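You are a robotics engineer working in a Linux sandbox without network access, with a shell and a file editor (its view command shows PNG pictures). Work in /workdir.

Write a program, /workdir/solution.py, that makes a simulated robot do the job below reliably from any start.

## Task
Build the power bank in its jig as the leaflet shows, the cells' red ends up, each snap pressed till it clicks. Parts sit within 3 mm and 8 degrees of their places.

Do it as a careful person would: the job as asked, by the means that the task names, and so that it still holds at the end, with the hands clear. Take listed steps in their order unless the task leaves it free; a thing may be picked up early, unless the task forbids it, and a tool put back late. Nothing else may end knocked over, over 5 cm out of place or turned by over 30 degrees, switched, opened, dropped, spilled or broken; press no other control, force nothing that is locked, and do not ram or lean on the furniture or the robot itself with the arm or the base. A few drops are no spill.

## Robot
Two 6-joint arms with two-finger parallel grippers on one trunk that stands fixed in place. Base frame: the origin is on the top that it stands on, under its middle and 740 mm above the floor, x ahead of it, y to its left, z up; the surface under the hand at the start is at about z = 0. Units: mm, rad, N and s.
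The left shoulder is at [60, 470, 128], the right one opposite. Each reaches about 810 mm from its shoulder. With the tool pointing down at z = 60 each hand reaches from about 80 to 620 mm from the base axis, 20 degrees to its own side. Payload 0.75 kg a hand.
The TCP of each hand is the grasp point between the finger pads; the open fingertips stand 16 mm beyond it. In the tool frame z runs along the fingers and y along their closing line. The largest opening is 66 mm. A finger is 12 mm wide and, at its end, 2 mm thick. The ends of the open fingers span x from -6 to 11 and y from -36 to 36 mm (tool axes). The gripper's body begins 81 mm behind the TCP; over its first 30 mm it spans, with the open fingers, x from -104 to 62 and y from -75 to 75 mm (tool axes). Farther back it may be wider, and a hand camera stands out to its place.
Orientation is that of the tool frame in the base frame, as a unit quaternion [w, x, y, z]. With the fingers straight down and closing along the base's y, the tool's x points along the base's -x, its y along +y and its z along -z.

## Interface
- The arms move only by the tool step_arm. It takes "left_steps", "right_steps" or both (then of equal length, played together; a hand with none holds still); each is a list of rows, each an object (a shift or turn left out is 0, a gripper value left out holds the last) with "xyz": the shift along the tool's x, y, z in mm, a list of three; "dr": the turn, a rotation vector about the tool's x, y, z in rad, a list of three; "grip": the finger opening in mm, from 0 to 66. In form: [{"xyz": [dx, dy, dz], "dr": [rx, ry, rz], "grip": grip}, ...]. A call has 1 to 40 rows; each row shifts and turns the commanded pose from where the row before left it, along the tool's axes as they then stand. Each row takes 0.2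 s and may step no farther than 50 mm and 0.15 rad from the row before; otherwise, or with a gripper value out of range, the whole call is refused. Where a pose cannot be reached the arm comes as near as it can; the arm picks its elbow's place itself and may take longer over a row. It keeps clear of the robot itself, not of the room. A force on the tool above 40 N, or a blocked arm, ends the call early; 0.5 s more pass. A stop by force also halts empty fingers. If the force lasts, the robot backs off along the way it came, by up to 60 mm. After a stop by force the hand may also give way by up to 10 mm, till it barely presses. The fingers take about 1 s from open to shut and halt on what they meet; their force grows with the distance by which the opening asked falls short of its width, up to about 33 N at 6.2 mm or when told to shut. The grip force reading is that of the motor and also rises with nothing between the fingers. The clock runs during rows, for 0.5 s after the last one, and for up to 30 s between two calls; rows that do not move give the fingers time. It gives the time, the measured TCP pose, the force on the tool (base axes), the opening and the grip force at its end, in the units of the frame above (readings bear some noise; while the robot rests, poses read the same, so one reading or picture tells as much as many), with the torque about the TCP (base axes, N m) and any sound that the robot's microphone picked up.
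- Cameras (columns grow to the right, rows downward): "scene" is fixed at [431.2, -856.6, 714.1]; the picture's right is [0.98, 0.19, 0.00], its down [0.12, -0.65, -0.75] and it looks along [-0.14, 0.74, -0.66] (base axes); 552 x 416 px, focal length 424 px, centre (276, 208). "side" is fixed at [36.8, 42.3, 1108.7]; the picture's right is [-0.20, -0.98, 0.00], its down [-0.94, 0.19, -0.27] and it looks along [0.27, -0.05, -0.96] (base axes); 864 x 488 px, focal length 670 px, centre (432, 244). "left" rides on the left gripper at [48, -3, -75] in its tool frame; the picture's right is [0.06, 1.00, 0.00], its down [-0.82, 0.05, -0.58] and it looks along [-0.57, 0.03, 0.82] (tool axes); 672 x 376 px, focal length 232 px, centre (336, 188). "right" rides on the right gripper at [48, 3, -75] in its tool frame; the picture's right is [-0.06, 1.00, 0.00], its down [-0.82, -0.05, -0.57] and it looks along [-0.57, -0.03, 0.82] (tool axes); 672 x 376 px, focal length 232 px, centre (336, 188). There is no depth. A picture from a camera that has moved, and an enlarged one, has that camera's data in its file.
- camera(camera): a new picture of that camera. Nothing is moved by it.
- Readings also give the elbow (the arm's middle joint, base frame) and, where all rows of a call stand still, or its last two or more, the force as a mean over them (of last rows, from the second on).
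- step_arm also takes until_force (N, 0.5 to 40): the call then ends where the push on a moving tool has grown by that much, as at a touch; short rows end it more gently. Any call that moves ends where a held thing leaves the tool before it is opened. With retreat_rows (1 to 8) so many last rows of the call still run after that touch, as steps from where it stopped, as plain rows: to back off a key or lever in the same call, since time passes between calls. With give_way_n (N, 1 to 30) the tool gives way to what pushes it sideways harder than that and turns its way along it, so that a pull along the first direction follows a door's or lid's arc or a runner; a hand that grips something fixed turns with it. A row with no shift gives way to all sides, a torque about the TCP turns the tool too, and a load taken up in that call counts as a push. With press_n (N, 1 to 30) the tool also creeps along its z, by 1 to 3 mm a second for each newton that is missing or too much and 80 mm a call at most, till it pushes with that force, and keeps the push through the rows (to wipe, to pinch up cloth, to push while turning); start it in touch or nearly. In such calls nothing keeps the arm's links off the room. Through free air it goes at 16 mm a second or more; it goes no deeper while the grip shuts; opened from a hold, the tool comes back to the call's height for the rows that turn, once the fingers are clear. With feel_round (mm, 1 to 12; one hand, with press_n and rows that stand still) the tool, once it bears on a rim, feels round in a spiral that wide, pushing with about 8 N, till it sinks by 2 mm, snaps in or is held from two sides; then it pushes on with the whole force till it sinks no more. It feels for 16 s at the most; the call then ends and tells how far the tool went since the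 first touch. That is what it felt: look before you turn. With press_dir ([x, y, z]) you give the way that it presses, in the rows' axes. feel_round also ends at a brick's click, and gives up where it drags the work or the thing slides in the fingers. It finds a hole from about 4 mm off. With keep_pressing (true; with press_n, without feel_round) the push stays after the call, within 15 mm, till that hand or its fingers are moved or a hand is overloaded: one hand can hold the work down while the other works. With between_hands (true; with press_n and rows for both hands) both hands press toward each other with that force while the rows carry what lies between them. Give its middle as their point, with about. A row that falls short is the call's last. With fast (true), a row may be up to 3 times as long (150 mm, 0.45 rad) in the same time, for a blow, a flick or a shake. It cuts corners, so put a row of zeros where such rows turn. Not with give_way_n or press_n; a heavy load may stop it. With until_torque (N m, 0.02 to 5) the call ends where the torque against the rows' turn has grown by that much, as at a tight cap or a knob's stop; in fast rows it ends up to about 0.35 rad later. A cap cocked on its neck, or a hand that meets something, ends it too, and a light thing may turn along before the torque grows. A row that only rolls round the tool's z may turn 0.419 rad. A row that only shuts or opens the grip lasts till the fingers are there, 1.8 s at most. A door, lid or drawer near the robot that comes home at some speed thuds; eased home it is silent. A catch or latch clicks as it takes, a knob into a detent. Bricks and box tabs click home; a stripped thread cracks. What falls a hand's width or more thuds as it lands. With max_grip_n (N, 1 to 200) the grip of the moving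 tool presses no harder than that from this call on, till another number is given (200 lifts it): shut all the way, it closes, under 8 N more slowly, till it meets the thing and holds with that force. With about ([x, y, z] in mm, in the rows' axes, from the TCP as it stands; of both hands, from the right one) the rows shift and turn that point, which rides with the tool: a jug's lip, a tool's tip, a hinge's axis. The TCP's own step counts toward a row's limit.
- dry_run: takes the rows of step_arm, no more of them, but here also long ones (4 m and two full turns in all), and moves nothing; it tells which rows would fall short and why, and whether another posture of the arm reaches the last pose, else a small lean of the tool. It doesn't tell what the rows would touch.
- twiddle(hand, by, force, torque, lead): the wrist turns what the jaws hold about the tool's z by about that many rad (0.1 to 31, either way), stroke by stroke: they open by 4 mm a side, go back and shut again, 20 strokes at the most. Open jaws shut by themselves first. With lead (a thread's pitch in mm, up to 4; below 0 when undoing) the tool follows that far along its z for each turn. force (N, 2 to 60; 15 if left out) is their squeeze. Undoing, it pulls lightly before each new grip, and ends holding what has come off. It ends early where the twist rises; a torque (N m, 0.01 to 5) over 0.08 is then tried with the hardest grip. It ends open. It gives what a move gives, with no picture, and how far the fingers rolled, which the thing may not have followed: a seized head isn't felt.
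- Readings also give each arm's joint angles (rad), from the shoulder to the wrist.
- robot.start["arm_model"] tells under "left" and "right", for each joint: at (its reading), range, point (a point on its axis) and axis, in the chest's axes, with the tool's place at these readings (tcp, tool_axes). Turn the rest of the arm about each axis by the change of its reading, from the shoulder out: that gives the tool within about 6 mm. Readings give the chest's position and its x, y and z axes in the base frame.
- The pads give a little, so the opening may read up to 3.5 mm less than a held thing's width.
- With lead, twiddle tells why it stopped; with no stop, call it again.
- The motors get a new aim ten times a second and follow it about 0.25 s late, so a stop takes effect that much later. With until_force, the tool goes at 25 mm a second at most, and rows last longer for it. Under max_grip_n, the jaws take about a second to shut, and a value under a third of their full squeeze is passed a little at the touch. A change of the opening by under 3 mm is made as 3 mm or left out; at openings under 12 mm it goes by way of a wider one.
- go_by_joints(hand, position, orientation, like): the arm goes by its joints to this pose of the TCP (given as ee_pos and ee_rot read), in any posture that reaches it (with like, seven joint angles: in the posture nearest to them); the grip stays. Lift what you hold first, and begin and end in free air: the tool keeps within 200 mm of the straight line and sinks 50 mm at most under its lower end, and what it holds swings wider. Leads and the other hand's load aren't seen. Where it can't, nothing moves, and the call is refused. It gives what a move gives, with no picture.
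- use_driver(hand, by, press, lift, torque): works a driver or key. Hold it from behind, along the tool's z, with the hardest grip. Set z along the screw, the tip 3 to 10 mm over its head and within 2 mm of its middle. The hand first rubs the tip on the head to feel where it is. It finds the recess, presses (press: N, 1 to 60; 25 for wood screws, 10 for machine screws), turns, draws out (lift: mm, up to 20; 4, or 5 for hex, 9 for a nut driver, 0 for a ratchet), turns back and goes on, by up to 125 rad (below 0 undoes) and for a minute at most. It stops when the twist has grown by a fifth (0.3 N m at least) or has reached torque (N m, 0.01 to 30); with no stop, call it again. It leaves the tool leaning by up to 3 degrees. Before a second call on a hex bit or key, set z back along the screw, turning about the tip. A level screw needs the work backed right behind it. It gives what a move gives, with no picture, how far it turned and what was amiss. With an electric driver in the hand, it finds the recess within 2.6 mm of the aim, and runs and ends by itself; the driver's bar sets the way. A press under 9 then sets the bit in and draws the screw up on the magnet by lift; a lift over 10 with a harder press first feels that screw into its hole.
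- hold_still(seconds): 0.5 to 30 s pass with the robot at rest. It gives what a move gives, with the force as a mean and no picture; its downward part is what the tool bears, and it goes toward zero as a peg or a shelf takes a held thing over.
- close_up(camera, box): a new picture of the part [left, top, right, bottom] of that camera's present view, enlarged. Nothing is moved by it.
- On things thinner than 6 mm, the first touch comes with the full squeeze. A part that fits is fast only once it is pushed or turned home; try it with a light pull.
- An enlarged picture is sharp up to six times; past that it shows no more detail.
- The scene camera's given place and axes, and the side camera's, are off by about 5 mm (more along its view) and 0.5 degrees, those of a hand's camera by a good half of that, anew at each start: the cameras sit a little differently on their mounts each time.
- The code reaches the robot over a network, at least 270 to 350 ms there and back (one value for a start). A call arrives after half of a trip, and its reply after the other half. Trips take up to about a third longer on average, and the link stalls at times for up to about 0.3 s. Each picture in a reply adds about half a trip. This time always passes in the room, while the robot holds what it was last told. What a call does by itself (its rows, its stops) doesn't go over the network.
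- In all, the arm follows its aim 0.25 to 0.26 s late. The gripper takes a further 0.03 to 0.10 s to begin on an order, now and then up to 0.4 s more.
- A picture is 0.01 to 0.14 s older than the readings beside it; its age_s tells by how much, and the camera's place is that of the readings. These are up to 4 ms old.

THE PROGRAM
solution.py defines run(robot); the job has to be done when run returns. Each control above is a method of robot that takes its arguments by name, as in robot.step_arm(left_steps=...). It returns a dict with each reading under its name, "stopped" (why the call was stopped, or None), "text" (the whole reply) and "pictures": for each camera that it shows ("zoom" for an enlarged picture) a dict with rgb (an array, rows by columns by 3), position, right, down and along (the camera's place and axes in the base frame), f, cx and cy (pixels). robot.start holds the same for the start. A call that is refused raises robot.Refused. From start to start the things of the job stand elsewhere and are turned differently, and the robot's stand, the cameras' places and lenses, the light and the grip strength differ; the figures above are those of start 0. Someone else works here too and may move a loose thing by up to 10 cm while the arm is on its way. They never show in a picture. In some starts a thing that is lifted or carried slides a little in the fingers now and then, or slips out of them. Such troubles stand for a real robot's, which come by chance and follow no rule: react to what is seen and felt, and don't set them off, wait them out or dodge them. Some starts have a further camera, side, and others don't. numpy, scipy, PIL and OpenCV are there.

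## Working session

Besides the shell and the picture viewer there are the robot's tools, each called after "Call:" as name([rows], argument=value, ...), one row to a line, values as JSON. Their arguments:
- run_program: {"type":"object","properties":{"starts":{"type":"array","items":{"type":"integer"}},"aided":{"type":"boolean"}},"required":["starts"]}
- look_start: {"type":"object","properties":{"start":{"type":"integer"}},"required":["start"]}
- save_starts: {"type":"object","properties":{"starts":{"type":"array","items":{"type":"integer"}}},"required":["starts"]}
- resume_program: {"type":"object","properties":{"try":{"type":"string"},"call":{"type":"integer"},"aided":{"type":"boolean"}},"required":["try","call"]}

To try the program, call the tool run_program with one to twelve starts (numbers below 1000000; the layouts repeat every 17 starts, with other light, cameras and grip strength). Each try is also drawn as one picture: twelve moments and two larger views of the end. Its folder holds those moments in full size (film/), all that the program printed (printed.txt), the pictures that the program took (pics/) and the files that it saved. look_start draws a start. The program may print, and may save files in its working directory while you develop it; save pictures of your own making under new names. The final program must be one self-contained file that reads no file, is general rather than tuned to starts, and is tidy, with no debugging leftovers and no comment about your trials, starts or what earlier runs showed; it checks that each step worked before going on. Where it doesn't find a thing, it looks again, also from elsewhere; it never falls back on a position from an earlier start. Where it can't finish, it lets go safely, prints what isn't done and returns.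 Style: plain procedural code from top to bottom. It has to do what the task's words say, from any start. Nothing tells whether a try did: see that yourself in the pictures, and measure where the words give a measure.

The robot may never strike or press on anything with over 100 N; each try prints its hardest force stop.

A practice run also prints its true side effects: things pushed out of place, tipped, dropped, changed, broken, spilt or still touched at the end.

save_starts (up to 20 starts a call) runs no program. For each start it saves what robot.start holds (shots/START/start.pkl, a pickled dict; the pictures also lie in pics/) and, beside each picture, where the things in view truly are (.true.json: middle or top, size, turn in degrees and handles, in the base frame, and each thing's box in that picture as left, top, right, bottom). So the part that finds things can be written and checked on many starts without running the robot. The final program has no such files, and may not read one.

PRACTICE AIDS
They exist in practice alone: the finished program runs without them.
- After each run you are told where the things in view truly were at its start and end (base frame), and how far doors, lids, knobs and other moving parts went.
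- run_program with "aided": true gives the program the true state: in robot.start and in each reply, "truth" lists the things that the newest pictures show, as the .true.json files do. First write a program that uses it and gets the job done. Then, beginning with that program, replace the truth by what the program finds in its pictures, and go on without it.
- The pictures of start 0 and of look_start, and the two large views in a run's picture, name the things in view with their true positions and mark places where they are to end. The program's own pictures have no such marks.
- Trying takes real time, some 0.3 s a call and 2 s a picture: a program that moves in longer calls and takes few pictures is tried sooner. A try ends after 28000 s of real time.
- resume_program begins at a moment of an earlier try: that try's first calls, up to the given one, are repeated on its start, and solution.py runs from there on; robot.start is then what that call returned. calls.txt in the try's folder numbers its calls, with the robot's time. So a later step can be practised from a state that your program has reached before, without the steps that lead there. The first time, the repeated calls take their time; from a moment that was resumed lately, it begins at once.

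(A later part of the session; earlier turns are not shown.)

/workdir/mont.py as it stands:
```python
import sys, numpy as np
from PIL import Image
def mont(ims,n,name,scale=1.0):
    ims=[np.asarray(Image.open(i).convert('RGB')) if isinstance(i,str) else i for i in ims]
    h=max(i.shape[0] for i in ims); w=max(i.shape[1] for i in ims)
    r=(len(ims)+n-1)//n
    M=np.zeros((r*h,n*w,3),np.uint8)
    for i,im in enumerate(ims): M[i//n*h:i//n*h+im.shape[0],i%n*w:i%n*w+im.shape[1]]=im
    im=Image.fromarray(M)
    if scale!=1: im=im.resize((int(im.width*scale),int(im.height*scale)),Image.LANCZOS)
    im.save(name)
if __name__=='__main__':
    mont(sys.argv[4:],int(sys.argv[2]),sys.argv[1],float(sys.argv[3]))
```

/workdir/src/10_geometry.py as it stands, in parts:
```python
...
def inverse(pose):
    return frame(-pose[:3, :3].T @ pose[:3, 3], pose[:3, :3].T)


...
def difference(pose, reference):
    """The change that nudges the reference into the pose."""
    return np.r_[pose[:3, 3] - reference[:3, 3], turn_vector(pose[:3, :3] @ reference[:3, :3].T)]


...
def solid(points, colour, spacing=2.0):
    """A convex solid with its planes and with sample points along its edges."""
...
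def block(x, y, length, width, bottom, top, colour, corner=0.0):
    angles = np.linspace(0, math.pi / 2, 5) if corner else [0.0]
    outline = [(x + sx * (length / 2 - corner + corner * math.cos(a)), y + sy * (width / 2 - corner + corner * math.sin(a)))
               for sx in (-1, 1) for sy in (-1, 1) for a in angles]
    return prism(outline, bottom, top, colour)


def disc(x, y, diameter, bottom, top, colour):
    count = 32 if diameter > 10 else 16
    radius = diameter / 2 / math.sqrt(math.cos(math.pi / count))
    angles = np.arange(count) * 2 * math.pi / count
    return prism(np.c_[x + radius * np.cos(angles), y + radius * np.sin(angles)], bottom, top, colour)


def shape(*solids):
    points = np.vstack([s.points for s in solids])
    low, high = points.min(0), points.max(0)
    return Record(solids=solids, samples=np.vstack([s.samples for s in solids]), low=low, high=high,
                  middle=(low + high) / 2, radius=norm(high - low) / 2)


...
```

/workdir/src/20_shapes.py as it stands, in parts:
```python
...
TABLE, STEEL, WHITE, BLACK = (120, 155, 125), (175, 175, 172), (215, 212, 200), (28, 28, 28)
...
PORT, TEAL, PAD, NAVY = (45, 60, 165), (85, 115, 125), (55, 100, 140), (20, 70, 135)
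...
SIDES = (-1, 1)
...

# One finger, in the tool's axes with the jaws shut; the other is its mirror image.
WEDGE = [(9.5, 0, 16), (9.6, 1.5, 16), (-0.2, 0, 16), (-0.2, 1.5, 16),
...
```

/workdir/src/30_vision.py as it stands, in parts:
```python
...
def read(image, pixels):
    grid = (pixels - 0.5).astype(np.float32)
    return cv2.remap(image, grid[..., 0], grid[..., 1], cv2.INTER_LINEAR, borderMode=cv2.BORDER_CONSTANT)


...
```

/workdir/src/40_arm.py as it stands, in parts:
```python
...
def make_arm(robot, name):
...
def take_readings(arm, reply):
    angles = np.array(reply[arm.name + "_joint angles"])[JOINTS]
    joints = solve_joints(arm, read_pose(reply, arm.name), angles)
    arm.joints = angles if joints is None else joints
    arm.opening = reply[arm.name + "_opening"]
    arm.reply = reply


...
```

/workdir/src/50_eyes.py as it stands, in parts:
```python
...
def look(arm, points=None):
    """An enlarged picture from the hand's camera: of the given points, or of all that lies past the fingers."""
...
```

Call:
run_program(starts=[17,18,19,20,21,22,23,24,25], aided=true)

```text
start 17: the program ran to its end; ended at 69 s after 37 calls; force stops 0; side effects: none; picture: runs/009_start17/film.png
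truly, at the start (base frame, mm): round cell middle [364.0, 40.0, 33.0], turned 65.0 degrees; round cell middle [174.0, -39.0, 33.0], turned 133.0 degrees; round cell middle [113.0, -165.0, 33.0], turned 7.0 degrees; round cell middle [354.0, -38.0, 33.0], turned 136.0 degrees; round cell middle [336.0, 125.0, 33.0], turned -76.0 degrees; round cell middle [294.0, 343.0, 33.0], turned 125.0 degrees; round cell middle [552.0, 160.0, 33.0], turned -55.0 degrees; round cell middle [183.0, 5.0, 33.0], turned -178.0 degrees; lower cell spacer middle [423.0, 104.0, 13.0], turned 166.0 degrees; upper cell spacer middle [373.0, 265.0, 11.0], turned -130.0 degrees; contact plate middle [339.0, -266.0, 14.0], turned -84.0 degrees; charging circuit middle [476.0, -296.0, 8.0], turned 67.0 degrees; charge display middle [262.0, -243.0, 18.0], turned -84.0 degrees; torch emitter middle [267.0, -292.0, 18.0], turned -84.0 degrees; blue sleeve middle [511.0, -422.0, 28.0], turned 22.0 degrees; top cap middle [430.0, -49.0, 8.0], turned -85.0 degrees
truly, at the end (base frame, mm): round cell middle [364.0, 40.0, 33.0], turned 65.0 degrees; round cell middle [174.0, -39.0, 33.0], turned 133.0 degrees; round cell middle [113.0, -165.0, 33.0], turned 7.0 degrees; round cell middle [354.0, -38.0, 33.0], turned 136.0 degrees; round cell middle [336.0, 125.0, 33.0], turned -76.0 degrees; round cell middle [294.0, 343.0, 33.0], turned 125.0 degrees; round cell middle [552.0, 160.0, 33.0], turned -55.0 degrees; round cell middle [183.0, 5.0, 33.0], turned -178.0 degrees; lower cell spacer middle [423.0, 104.0, 13.0], turned 166.0 degrees; upper cell spacer middle [373.0, 265.0, 11.0], turned -130.0 degrees; contact plate middle [339.0, -266.0, 14.0], turned -84.0 degrees; charging circuit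 middle [476.0, -296.0, 8.0], turned 67.0 degrees; charge display middle [262.0, -243.0, 18.0], turned -84.0 degrees; torch emitter middle [267.0, -292.0, 18.0], turned -84.0 degrees; blue sleeve middle [511.0, -422.0, 28.0], turned 22.0 degrees; top cap middle [430.0, -49.0, 8.0], turned -85.0 degrees
4769 41

start 18: the program ran to its end; ended at 69 s after 37 calls; force stops 0; side effects: none; picture: runs/009_start18/film.png
truly, at the start (base frame, mm): round cell middle [127.0, 125.0, 33.0], turned -135.0 degrees; round cell middle [137.0, 182.0, 33.0], turned -147.0 degrees; round cell middle [336.0, 215.0, 33.0], turned -125.0 degrees; round cell middle [336.0, -88.0, 33.0], turned -24.0 degrees; round cell middle [461.0, 52.0, 33.0], turned -91.0 degrees; round cell middle [354.0, 25.0, 33.0], turned 5.0 degrees; round cell middle [485.0, -33.0, 33.0], turned -51.0 degrees; round cell middle [436.0, -34.0, 33.0], turned 117.0 degrees; lower cell spacer middle [351.0, 343.0, 13.0], turned 6.0 degrees; upper cell spacer middle [432.0, 180.0, 11.0], turned 141.0 degrees; contact plate middle [310.0, -294.0, 14.0], turned -89.0 degrees; charging circuit middle [343.0, -156.0, 11.0], turned 20.0 degrees; charge display middle [236.0, -264.0, 18.0], turned -89.0 degrees; torch emitter middle [237.0, -314.0, 18.0], turned -89.0 degrees; blue sleeve middle [418.0, -257.0, 28.0], turned -174.0 degrees; top cap middle [141.0, -114.0, 8.0], turned -59.0 degrees
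truly, at the end (base frame, mm): round cell middle [127.0, 125.0, 33.0], turned -135.0 degrees; round cell middle [137.0, 182.0, 33.0], turned -147.0 degrees; round cell middle [336.0, 215.0, 33.0], turned -125.0 degrees; round cell middle [336.0, -88.0, 33.0], turned -24.0 degrees; round cell middle [461.0, 52.0, 33.0], turned -91.0 degrees; round cell middle [354.0, 25.0, 33.0], turned 5.0 degrees; round cell middle [485.0, -33.0, 33.0], turned -51.0 degrees; round cell middle [436.0, -34.0, 33.0], turned 117.0 degrees; lower cell spacer middle [351.0, 343.0, 13.0], turned 6.0 degrees; upper cell spacer middle [432.0, 180.0, 11.0], turned 141.0 degrees; contact plate middle [310.0, -294.0, 14.0], turned -89.0 degrees; charging circuit middle [343.0, -156.0, 11.0], turned 20.0 degrees; charge display middle [236.0, -264.0, 18.0], turned -89.0 degrees; torch emitter middle [237.0, -314.0, 18.0], turned -89.0 degrees; blue sleeve middle [418.0, -257.0, 28.0], turned -174.0 degrees; top cap middle [141.0, -114.0, 8.0], turned -59.0 degrees
4778 41

start 19: the program ran to its end; ended at 70 s after 37 calls; force stops 0; side effects: none; picture: runs/009_start19/film.png
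truly, at the start (base frame, mm): round cell middle [244.0, 45.0, 33.0], turned -40.0 degrees; round cell middle [407.0, 110.0, 33.0], turned 161.0 degrees; round cell middle [189.0, 157.0, 33.0], turned 120.0 degrees; round cell middle [230.0, -46.0, 9.0], turned 91.0 degrees; round cell middle [423.0, 40.0, 33.0], turned -30.0 degrees; round cell middle [391.0, -55.0, 33.0], turned 5.0 degrees; round cell middle [512.0, 22.0, 33.0], turned 2.0 degrees; round cell middle [396.0, 239.0, 33.0], turned -127.0 degrees; lower cell spacer middle [483.0, -62.0, 13.0], turned -164.0 degrees; upper cell spacer middle [385.0, 413.0, 11.0], turned 125.0 degrees; contact plate middle [287.0, -161.0, 14.0], turned -58.0 degrees; charging circuit middle [255.0, -331.0, 14.0], turned -38.0 degrees; charge display middle [207.0, -174.0, 18.0], turned -58.0 degrees; torch emitter middle [234.0, -216.0, 18.0], turned -58.0 degrees; blue sleeve middle [546.0, -259.0, 28.0], turned -65.0 degrees; top cap middle [350.0, -263.0, 14.0], turned -58.0 degrees
truly, at the end (base frame, mm): round cell middle [244.0, 45.0, 33.0], turned -40.0 degrees; round cell middle [407.0, 110.0, 33.0], turned 161.0 degrees; round cell middle [189.0, 157.0, 33.0], turned 120.0 degrees; round cell middle [230.0, -46.0, 9.0], turned 91.0 degrees; round cell middle [423.0, 40.0, 33.0], turned -30.0 degrees; round cell middle [391.0, -55.0, 33.0], turned 5.0 degrees; round cell middle [512.0, 22.0, 33.0], turned 2.0 degrees; round cell middle [396.0, 239.0, 33.0], turned -127.0 degrees; lower cell spacer middle [483.0, -62.0, 13.0], turned -164.0 degrees; upper cell spacer middle [385.0, 413.0, 11.0], turned 125.0 degrees; contact plate middle [287.0, -161.0, 14.0], turned -58.0 degrees; charging circuit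 middle [255.0, -331.0, 14.0], turned -38.0 degrees; charge display middle [207.0, -174.0, 18.0], turned -58.0 degrees; torch emitter middle [234.0, -216.0, 18.0], turned -58.0 degrees; blue sleeve middle [546.0, -259.0, 28.0], turned -65.0 degrees; top cap middle [350.0, -263.0, 14.0], turned -58.0 degrees
4769 42

start 20: the program ran to its end; ended at 71 s after 37 calls; force stops 0; side effects: none; picture: runs/009_start20/film.png
truly, at the start (base frame, mm): round cell middle [74.0, -43.0, 33.0], turned -25.0 degrees; round cell middle [285.0, 246.0, 33.0], turned -76.0 degrees; round cell middle [343.0, 215.0, 33.0], turned 156.0 degrees; round cell middle [410.0, 284.0, 33.0], turned -147.0 degrees; round cell middle [342.0, 145.0, 33.0], turned -58.0 degrees; round cell middle [75.0, 280.0, 33.0], turned -18.0 degrees; round cell middle [86.0, 150.0, 33.0], turned 118.0 degrees; round cell middle [107.0, -123.0, 33.0], turned 145.0 degrees; lower cell spacer middle [325.0, -37.0, 13.0], turned 104.0 degrees; upper cell spacer middle [300.0, 371.0, 11.0], turned 117.0 degrees; contact plate middle [266.0, -216.0, 14.0], turned -90.0 degrees; charging circuit middle [125.0, -200.0, 8.0], turned 29.0 degrees; charge display middle [192.0, -184.0, 18.0], turned -90.0 degrees; torch emitter middle [192.0, -234.0, 18.0], turned -90.0 degrees; blue sleeve middle [413.0, -410.0, 28.0], turned 31.0 degrees; top cap middle [361.0, -160.0, 8.0], turned -101.0 degrees
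truly, at the end (base frame, mm): round cell middle [74.0, -43.0, 33.0], turned -25.0 degrees; round cell middle [285.0, 246.0, 33.0], turned -76.0 degrees; round cell middle [343.0, 215.0, 33.0], turned 156.0 degrees; round cell middle [410.0, 284.0, 33.0], turned -147.0 degrees; round cell middle [342.0, 145.0, 33.0], turned -58.0 degrees; round cell middle [75.0, 280.0, 33.0], turned -18.0 degrees; round cell middle [86.0, 150.0, 33.0], turned 118.0 degrees; round cell middle [107.0, -123.0, 33.0], turned 145.0 degrees; lower cell spacer middle [325.0, -37.0, 13.0], turned 104.0 degrees; upper cell spacer middle [300.0, 371.0, 11.0], turned 117.0 degrees; contact plate middle [266.0, -216.0, 14.0], turned -90.0 degrees; charging circuit middle [125.0, -200.0, 8.0], turned 29.0 degrees; charge display middle [192.0, -184.0, 18.0], turned -90.0 degrees; torch emitter middle [192.0, -234.0, 18.0], turned -90.0 degrees; blue sleeve middle [413.0, -410.0, 28.0], turned 31.0 degrees; top cap middle [361.0, -160.0, 8.0], turned -101.0 degrees
4785 44

start 21: the program ran to its end; ended at 70 s after 37 calls; force stops 0; side effects: none; picture: runs/009_start21/film.png
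truly, at the start (base frame, mm): round cell middle [533.0, 248.0, 33.0], turned 94.0 degrees; round cell middle [535.0, 142.0, 33.0], turned 83.0 degrees; round cell middle [515.0, 49.0, 33.0], turned 69.0 degrees; round cell middle [227.0, 65.0, 33.0], turned -158.0 degrees; round cell middle [397.0, 401.0, 33.0], turned 155.0 degrees; round cell middle [469.0, 46.0, 33.0], turned -148.0 degrees; round cell middle [198.0, 415.0, 33.0], turned -167.0 degrees; round cell middle [168.0, 118.0, 33.0], turned -162.0 degrees; lower cell spacer middle [487.0, -46.0, 13.0], turned 72.0 degrees; upper cell spacer middle [456.0, 300.0, 11.0], turned -5.0 degrees; contact plate middle [352.0, -144.0, 14.0], turned -86.0 degrees; charging circuit middle [401.0, 53.0, 8.0], turned 100.0 degrees; charge display middle [276.0, -117.0, 18.0], turned -86.0 degrees; torch emitter middle [279.0, -167.0, 18.0], turned -86.0 degrees; blue sleeve middle [503.0, -224.0, 28.0], turned 6.0 degrees; top cap middle [188.0, -254.0, 8.0], turned -109.0 degrees
truly, at the end (base frame, mm): round cell middle [533.0, 248.0, 33.0], turned 94.0 degrees; round cell middle [535.0, 142.0, 33.0], turned 83.0 degrees; round cell middle [515.0, 49.0, 33.0], turned 69.0 degrees; round cell middle [227.0, 65.0, 33.0], turned -158.0 degrees; round cell middle [397.0, 401.0, 33.0], turned 155.0 degrees; round cell middle [469.0, 46.0, 33.0], turned -148.0 degrees; round cell middle [198.0, 415.0, 33.0], turned -167.0 degrees; round cell middle [168.0, 118.0, 33.0], turned -162.0 degrees; lower cell spacer middle [487.0, -46.0, 13.0], turned 72.0 degrees; upper cell spacer middle [456.0, 300.0, 11.0], turned -5.0 degrees; contact plate middle [352.0, -144.0, 14.0], turned -86.0 degrees; charging circuit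 middle [401.0, 53.0, 8.0], turned 100.0 degrees; charge display middle [276.0, -117.0, 18.0], turned -86.0 degrees; torch emitter middle [279.0, -167.0, 18.0], turned -86.0 degrees; blue sleeve middle [503.0, -224.0, 28.0], turned 6.0 degrees; top cap middle [188.0, -254.0, 8.0], turned -109.0 degrees
4768 41

start 22: the program ran to its end; ended at 71 s after 37 calls; force stops 0; side effects: none; picture: runs/009_start22/film.png
truly, at the start (base frame, mm): round cell middle [131.0, 100.0, 33.0], turned 77.0 degrees; round cell middle [478.0, 208.0, 33.0], turned -104.0 degrees; round cell middle [355.0, 58.0, 33.0], turned -66.0 degrees; round cell middle [131.0, 237.0, 33.0], turned 117.0 degrees; round cell middle [487.0, 19.0, 33.0], turned -18.0 degrees; round cell middle [159.0, -65.0, 33.0], turned -160.0 degrees; round cell middle [199.0, 8.0, 33.0], turned 142.0 degrees; round cell middle [417.0, -1.0, 33.0], turned 174.0 degrees; lower cell spacer middle [457.0, 98.0, 13.0], turned 93.0 degrees; upper cell spacer middle [394.0, 342.0, 11.0], turned 102.0 degrees; contact plate middle [284.0, -223.0, 14.0], turned -116.0 degrees; charging circuit middle [115.0, -270.0, 8.0], turned -129.0 degrees; charge display middle [231.0, -163.0, 18.0], turned -116.0 degrees; torch emitter middle [209.0, -208.0, 18.0], turned -116.0 degrees; blue sleeve middle [442.0, -359.0, 28.0], turned 136.0 degrees; top cap middle [449.0, -126.0, 8.0], turned 34.0 degrees
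truly, at the end (base frame, mm): round cell middle [131.0, 100.0, 33.0], turned 77.0 degrees; round cell middle [478.0, 208.0, 33.0], turned -104.0 degrees; round cell middle [355.0, 58.0, 33.0], turned -66.0 degrees; round cell middle [131.0, 237.0, 33.0], turned 117.0 degrees; round cell middle [487.0, 19.0, 33.0], turned -18.0 degrees; round cell middle [159.0, -65.0, 33.0], turned -160.0 degrees; round cell middle [199.0, 8.0, 33.0], turned 142.0 degrees; round cell middle [417.0, -1.0, 33.0], turned 174.0 degrees; lower cell spacer middle [457.0, 98.0, 13.0], turned 93.0 degrees; upper cell spacer middle [394.0, 342.0, 11.0], turned 102.0 degrees; contact plate middle [284.0, -223.0, 14.0], turned -116.0 degrees; charging circuit middle [115.0, -270.0, 8.0], turned -129.0 degrees; charge display middle [231.0, -163.0, 18.0], turned -116.0 degrees; torch emitter middle [209.0, -208.0, 18.0], turned -116.0 degrees; blue sleeve middle [442.0, -359.0, 28.0], turned 136.0 degrees; top cap middle [449.0, -126.0, 8.0], turned 34.0 degrees
4769 43

start 23: the program ran to its end; ended at 72 s after 37 calls; force stops 0; side effects: none; picture: runs/009_start23/film.png
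truly, at the start (base frame, mm): round cell middle [192.0, 27.0, 33.0], turned -38.0 degrees; round cell middle [391.0, -55.0, 33.0], turned 104.0 degrees; round cell middle [227.0, 151.0, 33.0], turned 27.0 degrees; round cell middle [123.0, 10.0, 33.0], turned 61.0 degrees; round cell middle [391.0, 72.0, 33.0], turned 80.0 degrees; round cell middle [223.0, -57.0, 33.0], turned 105.0 degrees; round cell middle [476.0, -55.0, 33.0], turned -179.0 degrees; round cell middle [231.0, -124.0, 33.0], turned -88.0 degrees; lower cell spacer middle [464.0, 61.0, 13.0], turned -78.0 degrees; upper cell spacer middle [497.0, 279.0, 11.0], turned -97.0 degrees; contact plate middle [274.0, -246.0, 14.0], turned -81.0 degrees; charging circuit middle [289.0, -379.0, 20.0], turned 124.0 degrees; charge display middle [196.0, -226.0, 18.0], turned -81.0 degrees; torch emitter middle [203.0, -276.0, 18.0], turned -81.0 degrees; blue sleeve middle [464.0, -347.0, 28.0], turned -110.0 degrees; top cap middle [430.0, -195.0, 8.0], turned -117.0 degrees
truly, at the end (base frame, mm): round cell middle [192.0, 27.0, 33.0], turned -38.0 degrees; round cell middle [391.0, -55.0, 33.0], turned 104.0 degrees; round cell middle [227.0, 151.0, 33.0], turned 27.0 degrees; round cell middle [123.0, 10.0, 33.0], turned 61.0 degrees; round cell middle [391.0, 72.0, 33.0], turned 80.0 degrees; round cell middle [223.0, -57.0, 33.0], turned 105.0 degrees; round cell middle [476.0, -55.0, 33.0], turned -179.0 degrees; round cell middle [231.0, -124.0, 33.0], turned -88.0 degrees; lower cell spacer middle [464.0, 61.0, 13.0], turned -78.0 degrees; upper cell spacer middle [497.0, 279.0, 11.0], turned -97.0 degrees; contact plate middle [274.0, -246.0, 14.0], turned -81.0 degrees; charging circuit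 middle [289.0, -379.0, 20.0], turned 124.0 degrees; charge display middle [196.0, -226.0, 18.0], turned -81.0 degrees; torch emitter middle [203.0, -276.0, 18.0], turned -81.0 degrees; blue sleeve middle [464.0, -347.0, 28.0], turned -110.0 degrees; top cap middle [430.0, -195.0, 8.0], turned -117.0 degrees
4778 43

start 24: the program ran to its end; ended at 71 s after 37 calls; force stops 0; side effects: none; picture: runs/009_start24/film.png
truly, at the start (base frame, mm): round cell middle [127.0, -28.0, 33.0], turned -121.0 degrees; round cell middle [384.0, 223.0, 33.0], turned 32.0 degrees; round cell middle [344.0, 114.0, 33.0], turned -27.0 degrees; round cell middle [319.0, -1.0, 33.0], turned 102.0 degrees; round cell middle [133.0, 52.0, 33.0], turned -170.0 degrees; round cell middle [362.0, -51.0, 33.0], turned -128.0 degrees; round cell middle [314.0, 206.0, 33.0], turned -79.0 degrees; round cell middle [403.0, -15.0, 33.0], turned -174.0 degrees; lower cell spacer middle [80.0, 163.0, 13.0], turned -9.0 degrees; upper cell spacer middle [19.0, 317.0, 11.0], turned 92.0 degrees; contact plate middle [266.0, -216.0, 14.0], turned -90.0 degrees; charging circuit middle [373.0, -193.0, 8.0], turned -44.0 degrees; charge display middle [192.0, -184.0, 18.0], turned -90.0 degrees; torch emitter middle [192.0, -234.0, 18.0], turned -90.0 degrees; blue sleeve middle [429.0, -420.0, 28.0], turned -141.0 degrees; top cap middle [65.0, -302.0, 8.0], turned -34.0 degrees
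truly, at the end (base frame, mm): round cell middle [127.0, -28.0, 33.0], turned -121.0 degrees; round cell middle [384.0, 223.0, 33.0], turned 32.0 degrees; round cell middle [344.0, 114.0, 33.0], turned -27.0 degrees; round cell middle [319.0, -1.0, 33.0], turned 102.0 degrees; round cell middle [133.0, 52.0, 33.0], turned -170.0 degrees; round cell middle [362.0, -51.0, 33.0], turned -128.0 degrees; round cell middle [314.0, 206.0, 33.0], turned -79.0 degrees; round cell middle [403.0, -15.0, 33.0], turned -174.0 degrees; lower cell spacer middle [80.0, 163.0, 13.0], turned -9.0 degrees; upper cell spacer middle [19.0, 317.0, 11.0], turned 92.0 degrees; contact plate middle [266.0, -216.0, 14.0], turned -90.0 degrees; charging circuit middle [373.0, -193.0, 8.0], turned -44.0 degrees; charge display middle [192.0, -184.0, 18.0], turned -90.0 degrees; torch emitter middle [192.0, -234.0, 18.0], turned -90.0 degrees; blue sleeve middle [429.0, -420.0, 28.0], turned -141.0 degrees; top cap middle [65.0, -302.0, 8.0], turned -34.0 degrees
4778 43

start 25: the program ran to its end; ended at 67 s after 37 calls; force stops 0; side effects: none; picture: runs/009_start25/film.png
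truly, at the start (base frame, mm): round cell middle [63.0, 92.0, 33.0], turned 79.0 degrees; round cell middle [157.0, -70.0, 33.0], turned 67.0 degrees; round cell middle [92.0, -24.0, 33.0], turned -12.0 degrees; round cell middle [367.0, -88.0, 33.0], turned -42.0 degrees; round cell middle [466.0, 108.0, 33.0], turned 28.0 degrees; round cell middle [387.0, 7.0, 33.0], turned -155.0 degrees; round cell middle [108.0, 238.0, 33.0], turned 170.0 degrees; round cell middle [399.0, 186.0, 33.0], turned 124.0 degrees; lower cell spacer middle [488.0, 324.0, 13.0], turned -18.0 degrees; upper cell spacer middle [392.0, 242.0, 11.0], turned 176.0 degrees; contact plate middle [299.0, -227.0, 14.0], turned -91.0 degrees; charging circuit middle [139.0, -193.0, 8.0], turned 48.0 degrees; charge display middle [225.0, -195.0, 18.0], turned -91.0 degrees; blue sleeve middle [421.0, -204.0, 28.0], turned -151.0 degrees; top cap middle [387.0, -487.0, 8.0], turned 63.0 degrees; electronics board middle [262.0, -286.0, 6.0], turned -91.0 degrees
truly, at the end (base frame, mm): round cell middle [63.0, 92.0, 33.0], turned 79.0 degrees; round cell middle [157.0, -70.0, 33.0], turned 67.0 degrees; round cell middle [92.0, -24.0, 33.0], turned -12.0 degrees; round cell middle [367.0, -88.0, 33.0], turned -42.0 degrees; round cell middle [466.0, 108.0, 33.0], turned 28.0 degrees; round cell middle [387.0, 7.0, 33.0], turned -155.0 degrees; round cell middle [108.0, 238.0, 33.0], turned 170.0 degrees; round cell middle [399.0, 186.0, 33.0], turned 124.0 degrees; lower cell spacer middle [488.0, 324.0, 13.0], turned -18.0 degrees; upper cell spacer middle [392.0, 242.0, 11.0], turned 176.0 degrees; contact plate middle [299.0, -227.0, 14.0], turned -91.0 degrees; charging circuit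 middle [139.0, -193.0, 8.0], turned 48.0 degrees; charge display middle [225.0, -195.0, 18.0], turned -91.0 degrees; torch emitter middle [225.0, -245.0, 18.0], turned -91.0 degrees; blue sleeve middle [421.0, -204.0, 28.0], turned -151.0 degrees; top cap middle [387.0, -487.0, 8.0], turned 63.0 degrees
4778 41
```

```bash
cd /workdir; cat > dev/runs.py <<'E'
import pickle,glob,json,os,numpy as np,sys
from PIL import Image
sys.path.insert(0,'/workdir')
from mont import mont
FILES={}
def load(n,s=None):
    d=glob.glob(f'/workdir/runs/{n:03d}_*' if s is None else f'/workdir/runs/{n:03d}_start{s}')[0]
    L=pickle.load(open(d+'/log.pkl','rb'))
    fs=sorted(glob.glob(d+'/pics/*.png'),key=lambda f:int(os.path.basename(f).split('_')[0]))
    fs=[f for f in fs if int(os.path.basename(f).split('_')[0])>0]
    idx=[i for i,(n,k,r) in enumerate(L) if i>0 and r['pictures']]
    if len(fs)!=len(idx): print('picture count differs',len(fs),len(idx))
    FILES[d]=dict(zip(idx[::-1],fs[::-1]))
    return d,L
def picf(f):
    p=json.load(open(f[:-4]+'.json')); p={k:(np.array(v) if isinstance(v,list) else v) for k,v in p.items()}
    p['rgb']=np.asarray(Image.open(f).convert('RGB')); return p
def pic(d,i): return picf(FILES[d][i])
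E
python3 mont.py view/a.png 4 .7 $(ls runs/009_start19/pics/*zoom.png)
```

```text
(no output)
```

View /workdir/view/a.png

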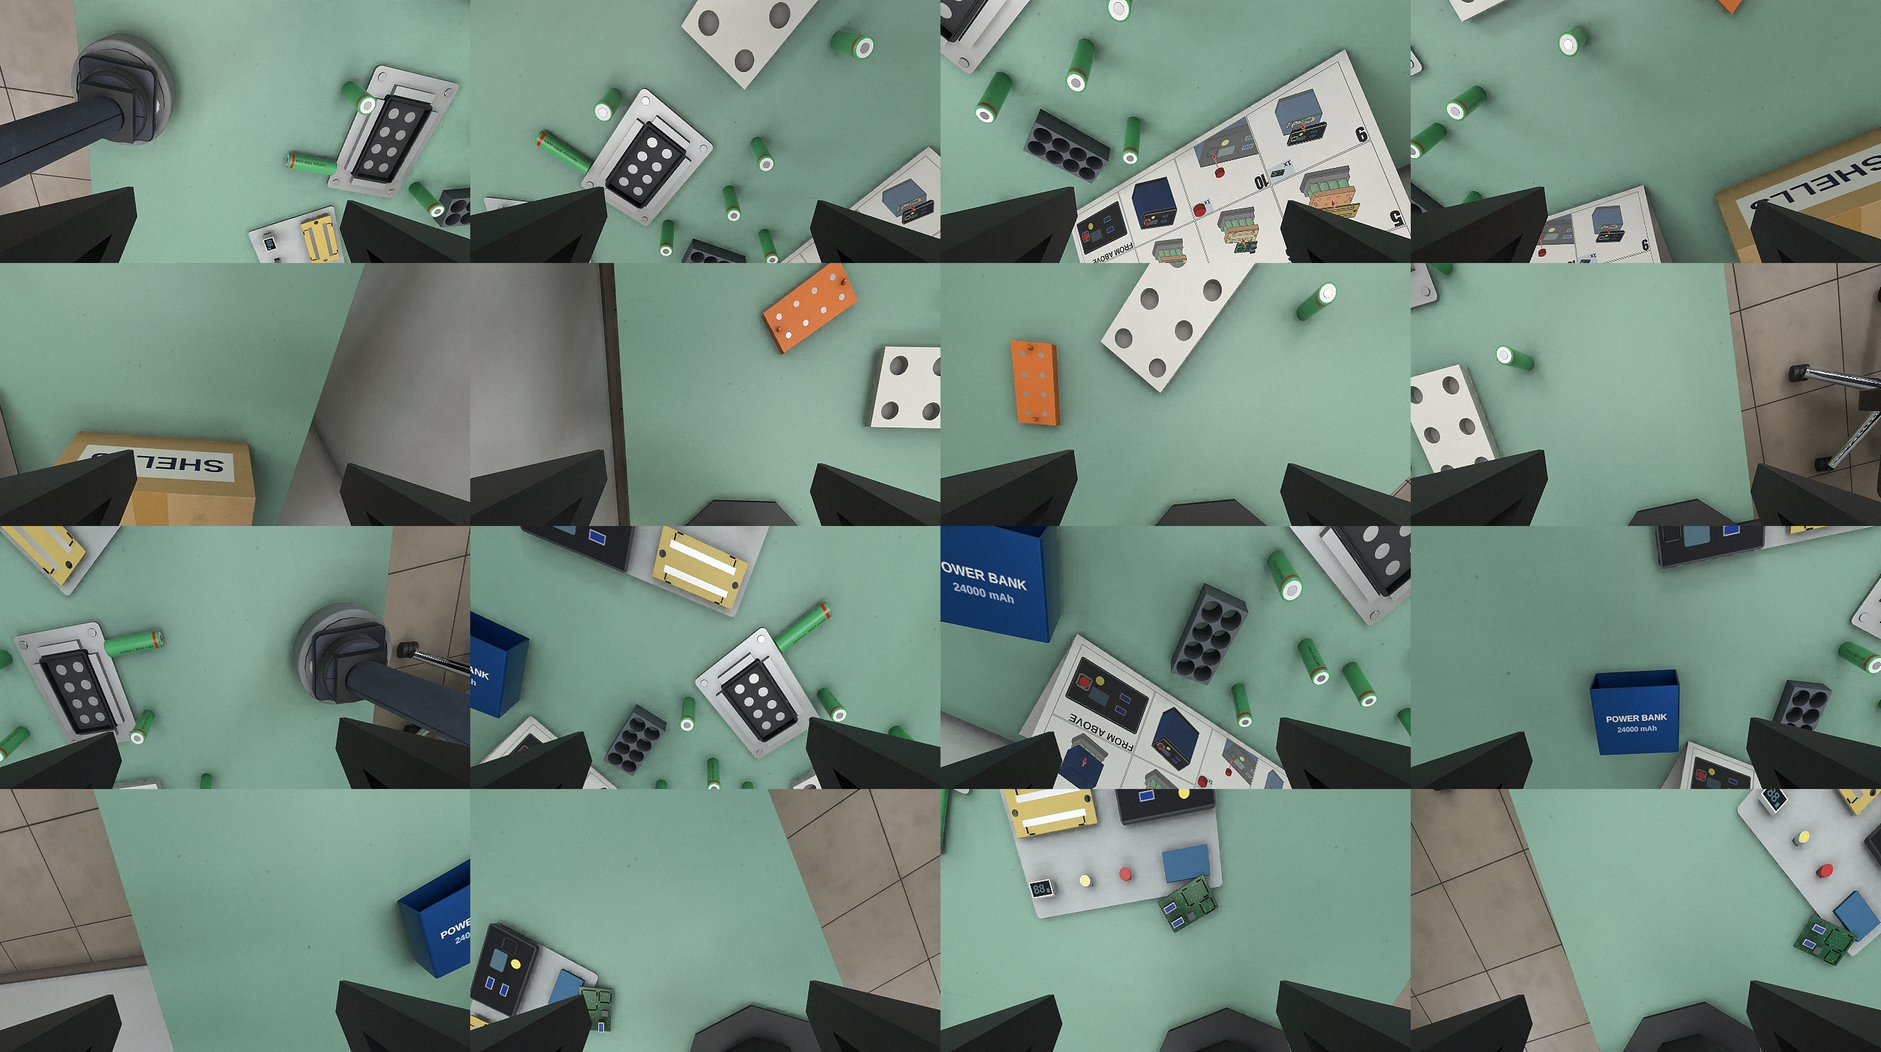

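```bash
cd /workdir; python3 - <<'E'
s=open('src/20_shapes.py').read()
a=s.index('# One finger')
s=s[:a]+'''TRAY = shape(block(0, 0, 234, 132, 0, 2, STEEL, 6), block(-50, 39, 70, 30, 2, 12, PAD), block(60, 39, 70, 30, 2, 12, PAD),
             block(76, -35, 44, 28, 2, 12, PAD), block(-81, -35, 17, 11, 2, 12, PAD),
             block(-31, -35, 8.4, 8.4, 2, 12, PAD), block(14, -35, 9, 9, 2, 12, PAD))
RACK = shape(block(0, 0, 186, 85, 0, 19, WHITE),
             *[disc(46.7 * (i - 1.5), 23.35 * s, 19.2, 19, 19.05, (110, 108, 100)) for i in range(4) for s in SIDES])
LEAFLET = shape(solid([(215 * s, y, z) for s in SIDES for y, z in ((0, 0), (153, 262), (156, 260), (3.5, 0))], WHITE))
CARTON = shape(block(0, 70, 200, 140, 0, 135, (165, 125, 70)))

'''+s[a:]
open('src/20_shapes.py','w').write(s)
E
cat > dev/s0.py <<'E'
exec(open('/workdir/dev/vis.py').read())
def truth_of(st):
    t=st['truth']; return t['things'] if isinstance(t,dict) else t
def survey_of(n,s):
    d,L=load(n,s); st=L[0][2]; st=dict(st,pictures={h:picf(f'{d}/pics/000_{h}.png') for h in('left','right')})
    A={h:make_arm(Record(start=st),h) for h in('left','right')}; views=[]
    for i,(nm,k,r) in enumerate(L):
        if nm=='close_up':
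            a=A[k['camera']]; p=pic(d,i); a.robot.close_up=lambda **k:{'pictures':{'zoom':p}}; views.append(look(a))
        elif i:
            for a in A.values(): take_readings(a,r)
    return A,views,truth_of(st)
E
cat > dev/t4.py <<'E'
exec(open('/workdir/dev/s0.py').read())
for s in (17,19,22):
    A,views,tr=survey_of(9,s)
    for h,a in A.items():
        m=np.array([difference(inverse(v.read)@v.told,views[0 if h=='left' else 8].told*0+a.told_mount) for v in views if v.arm is a]); print(s,h,a.told_mount[:3,3]+m.mean(0)[:3],m.std(0)*[1,1,1,1e3,1e3,1e3])
        px=np.vstack([v.rgb[::4,::4].reshape(-1,3) for v in views if v.arm is a]); g=(px[:,1]>1.1*px[:,0])&(px[:,1]>1.05*px[:,2])&(px[:,1]>60); print(g.mean(),np.percentile(px[g],[5,50,95],axis=0).round().tolist())
ims=[]
for s in range(17):
    st=pickle.load(open(f'shots/{s}/start.pkl','rb'))
    for h in('left','right'):
        px=st['pictures'][h]['rgb'][:130].reshape(-1,3).astype(float); g=(px[:,1]>1.08*px[:,0])&(px[:,1]>1.03*px[:,2])&(px[:,1]>60); print(np.median(px[g],0).astype(int),end=' ')
E
python3 dev/t4.py
```

```text
17 left [ 47.68  -2.71 -75.81] [0.34 0.48 0.16 0.96 0.94 0.33]
0.5733836752786221 [[85.0, 104.0, 84.0], [130.0, 154.0, 129.0], [157.0, 181.0, 153.0]]
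17 right [ 47.32   2.93 -75.16] [0.73 0.72 0.19 0.98 1.54 0.75]
0.560141210739615 [[102.0, 123.0, 100.0], [139.0, 163.0, 135.0], [164.0, 187.0, 157.0]]
19 left [ 47.69  -2.51 -75.93] [0.45 0.48 0.21 1.18 1.9  1.38]
0.6074990501519757 [[90.0, 116.0, 100.0], [127.0, 159.0, 142.0], [148.0, 181.0, 163.0]]
19 right [ 47.2    3.01 -75.01] [1.   0.86 0.22 1.21 1.56 1.09]
0.605393553698075 [[91.0, 120.0, 105.0], [123.0, 159.0, 143.0], [142.0, 178.0, 161.0]]
22 left [ 47.46  -2.93 -75.61] [0.77 0.52 0.16 0.94 0.91 1.05]
0.6016258232016211 [[86.0, 104.0, 83.0], [118.0, 141.0, 115.0], [136.0, 159.0, 132.0]]
22 right [ 47.88   2.7  -75.34] [1.06 0.87 0.19 1.   1.02 0.76]
0.5819877152988855 [[102.0, 121.0, 99.0], [128.0, 151.0, 124.0], [146.0, 171.0, 143.0]]
[128 160 141] [139 175 157] [158 196 169] [144 178 152] [153 180 151] [151 197 175] [138 172 151] [120 155 140] [143 175 150] [127 155 128] [161 197 172] [166 201 173] [154 190 158] [169 201 165] [171 203 173] [132 160 136] [145 162 126] [155 175 137] [155 194 173] [134 167 144] [145 169 137] [133 170 145] [128 158 132] [138 171 147] [149 175 139] [138 163 129] [149 183 151] [141 166 137] [149 188 159] [144 174 145] [145 180 153] [140 181 157] [161 191 164] [154 185 154] 
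```

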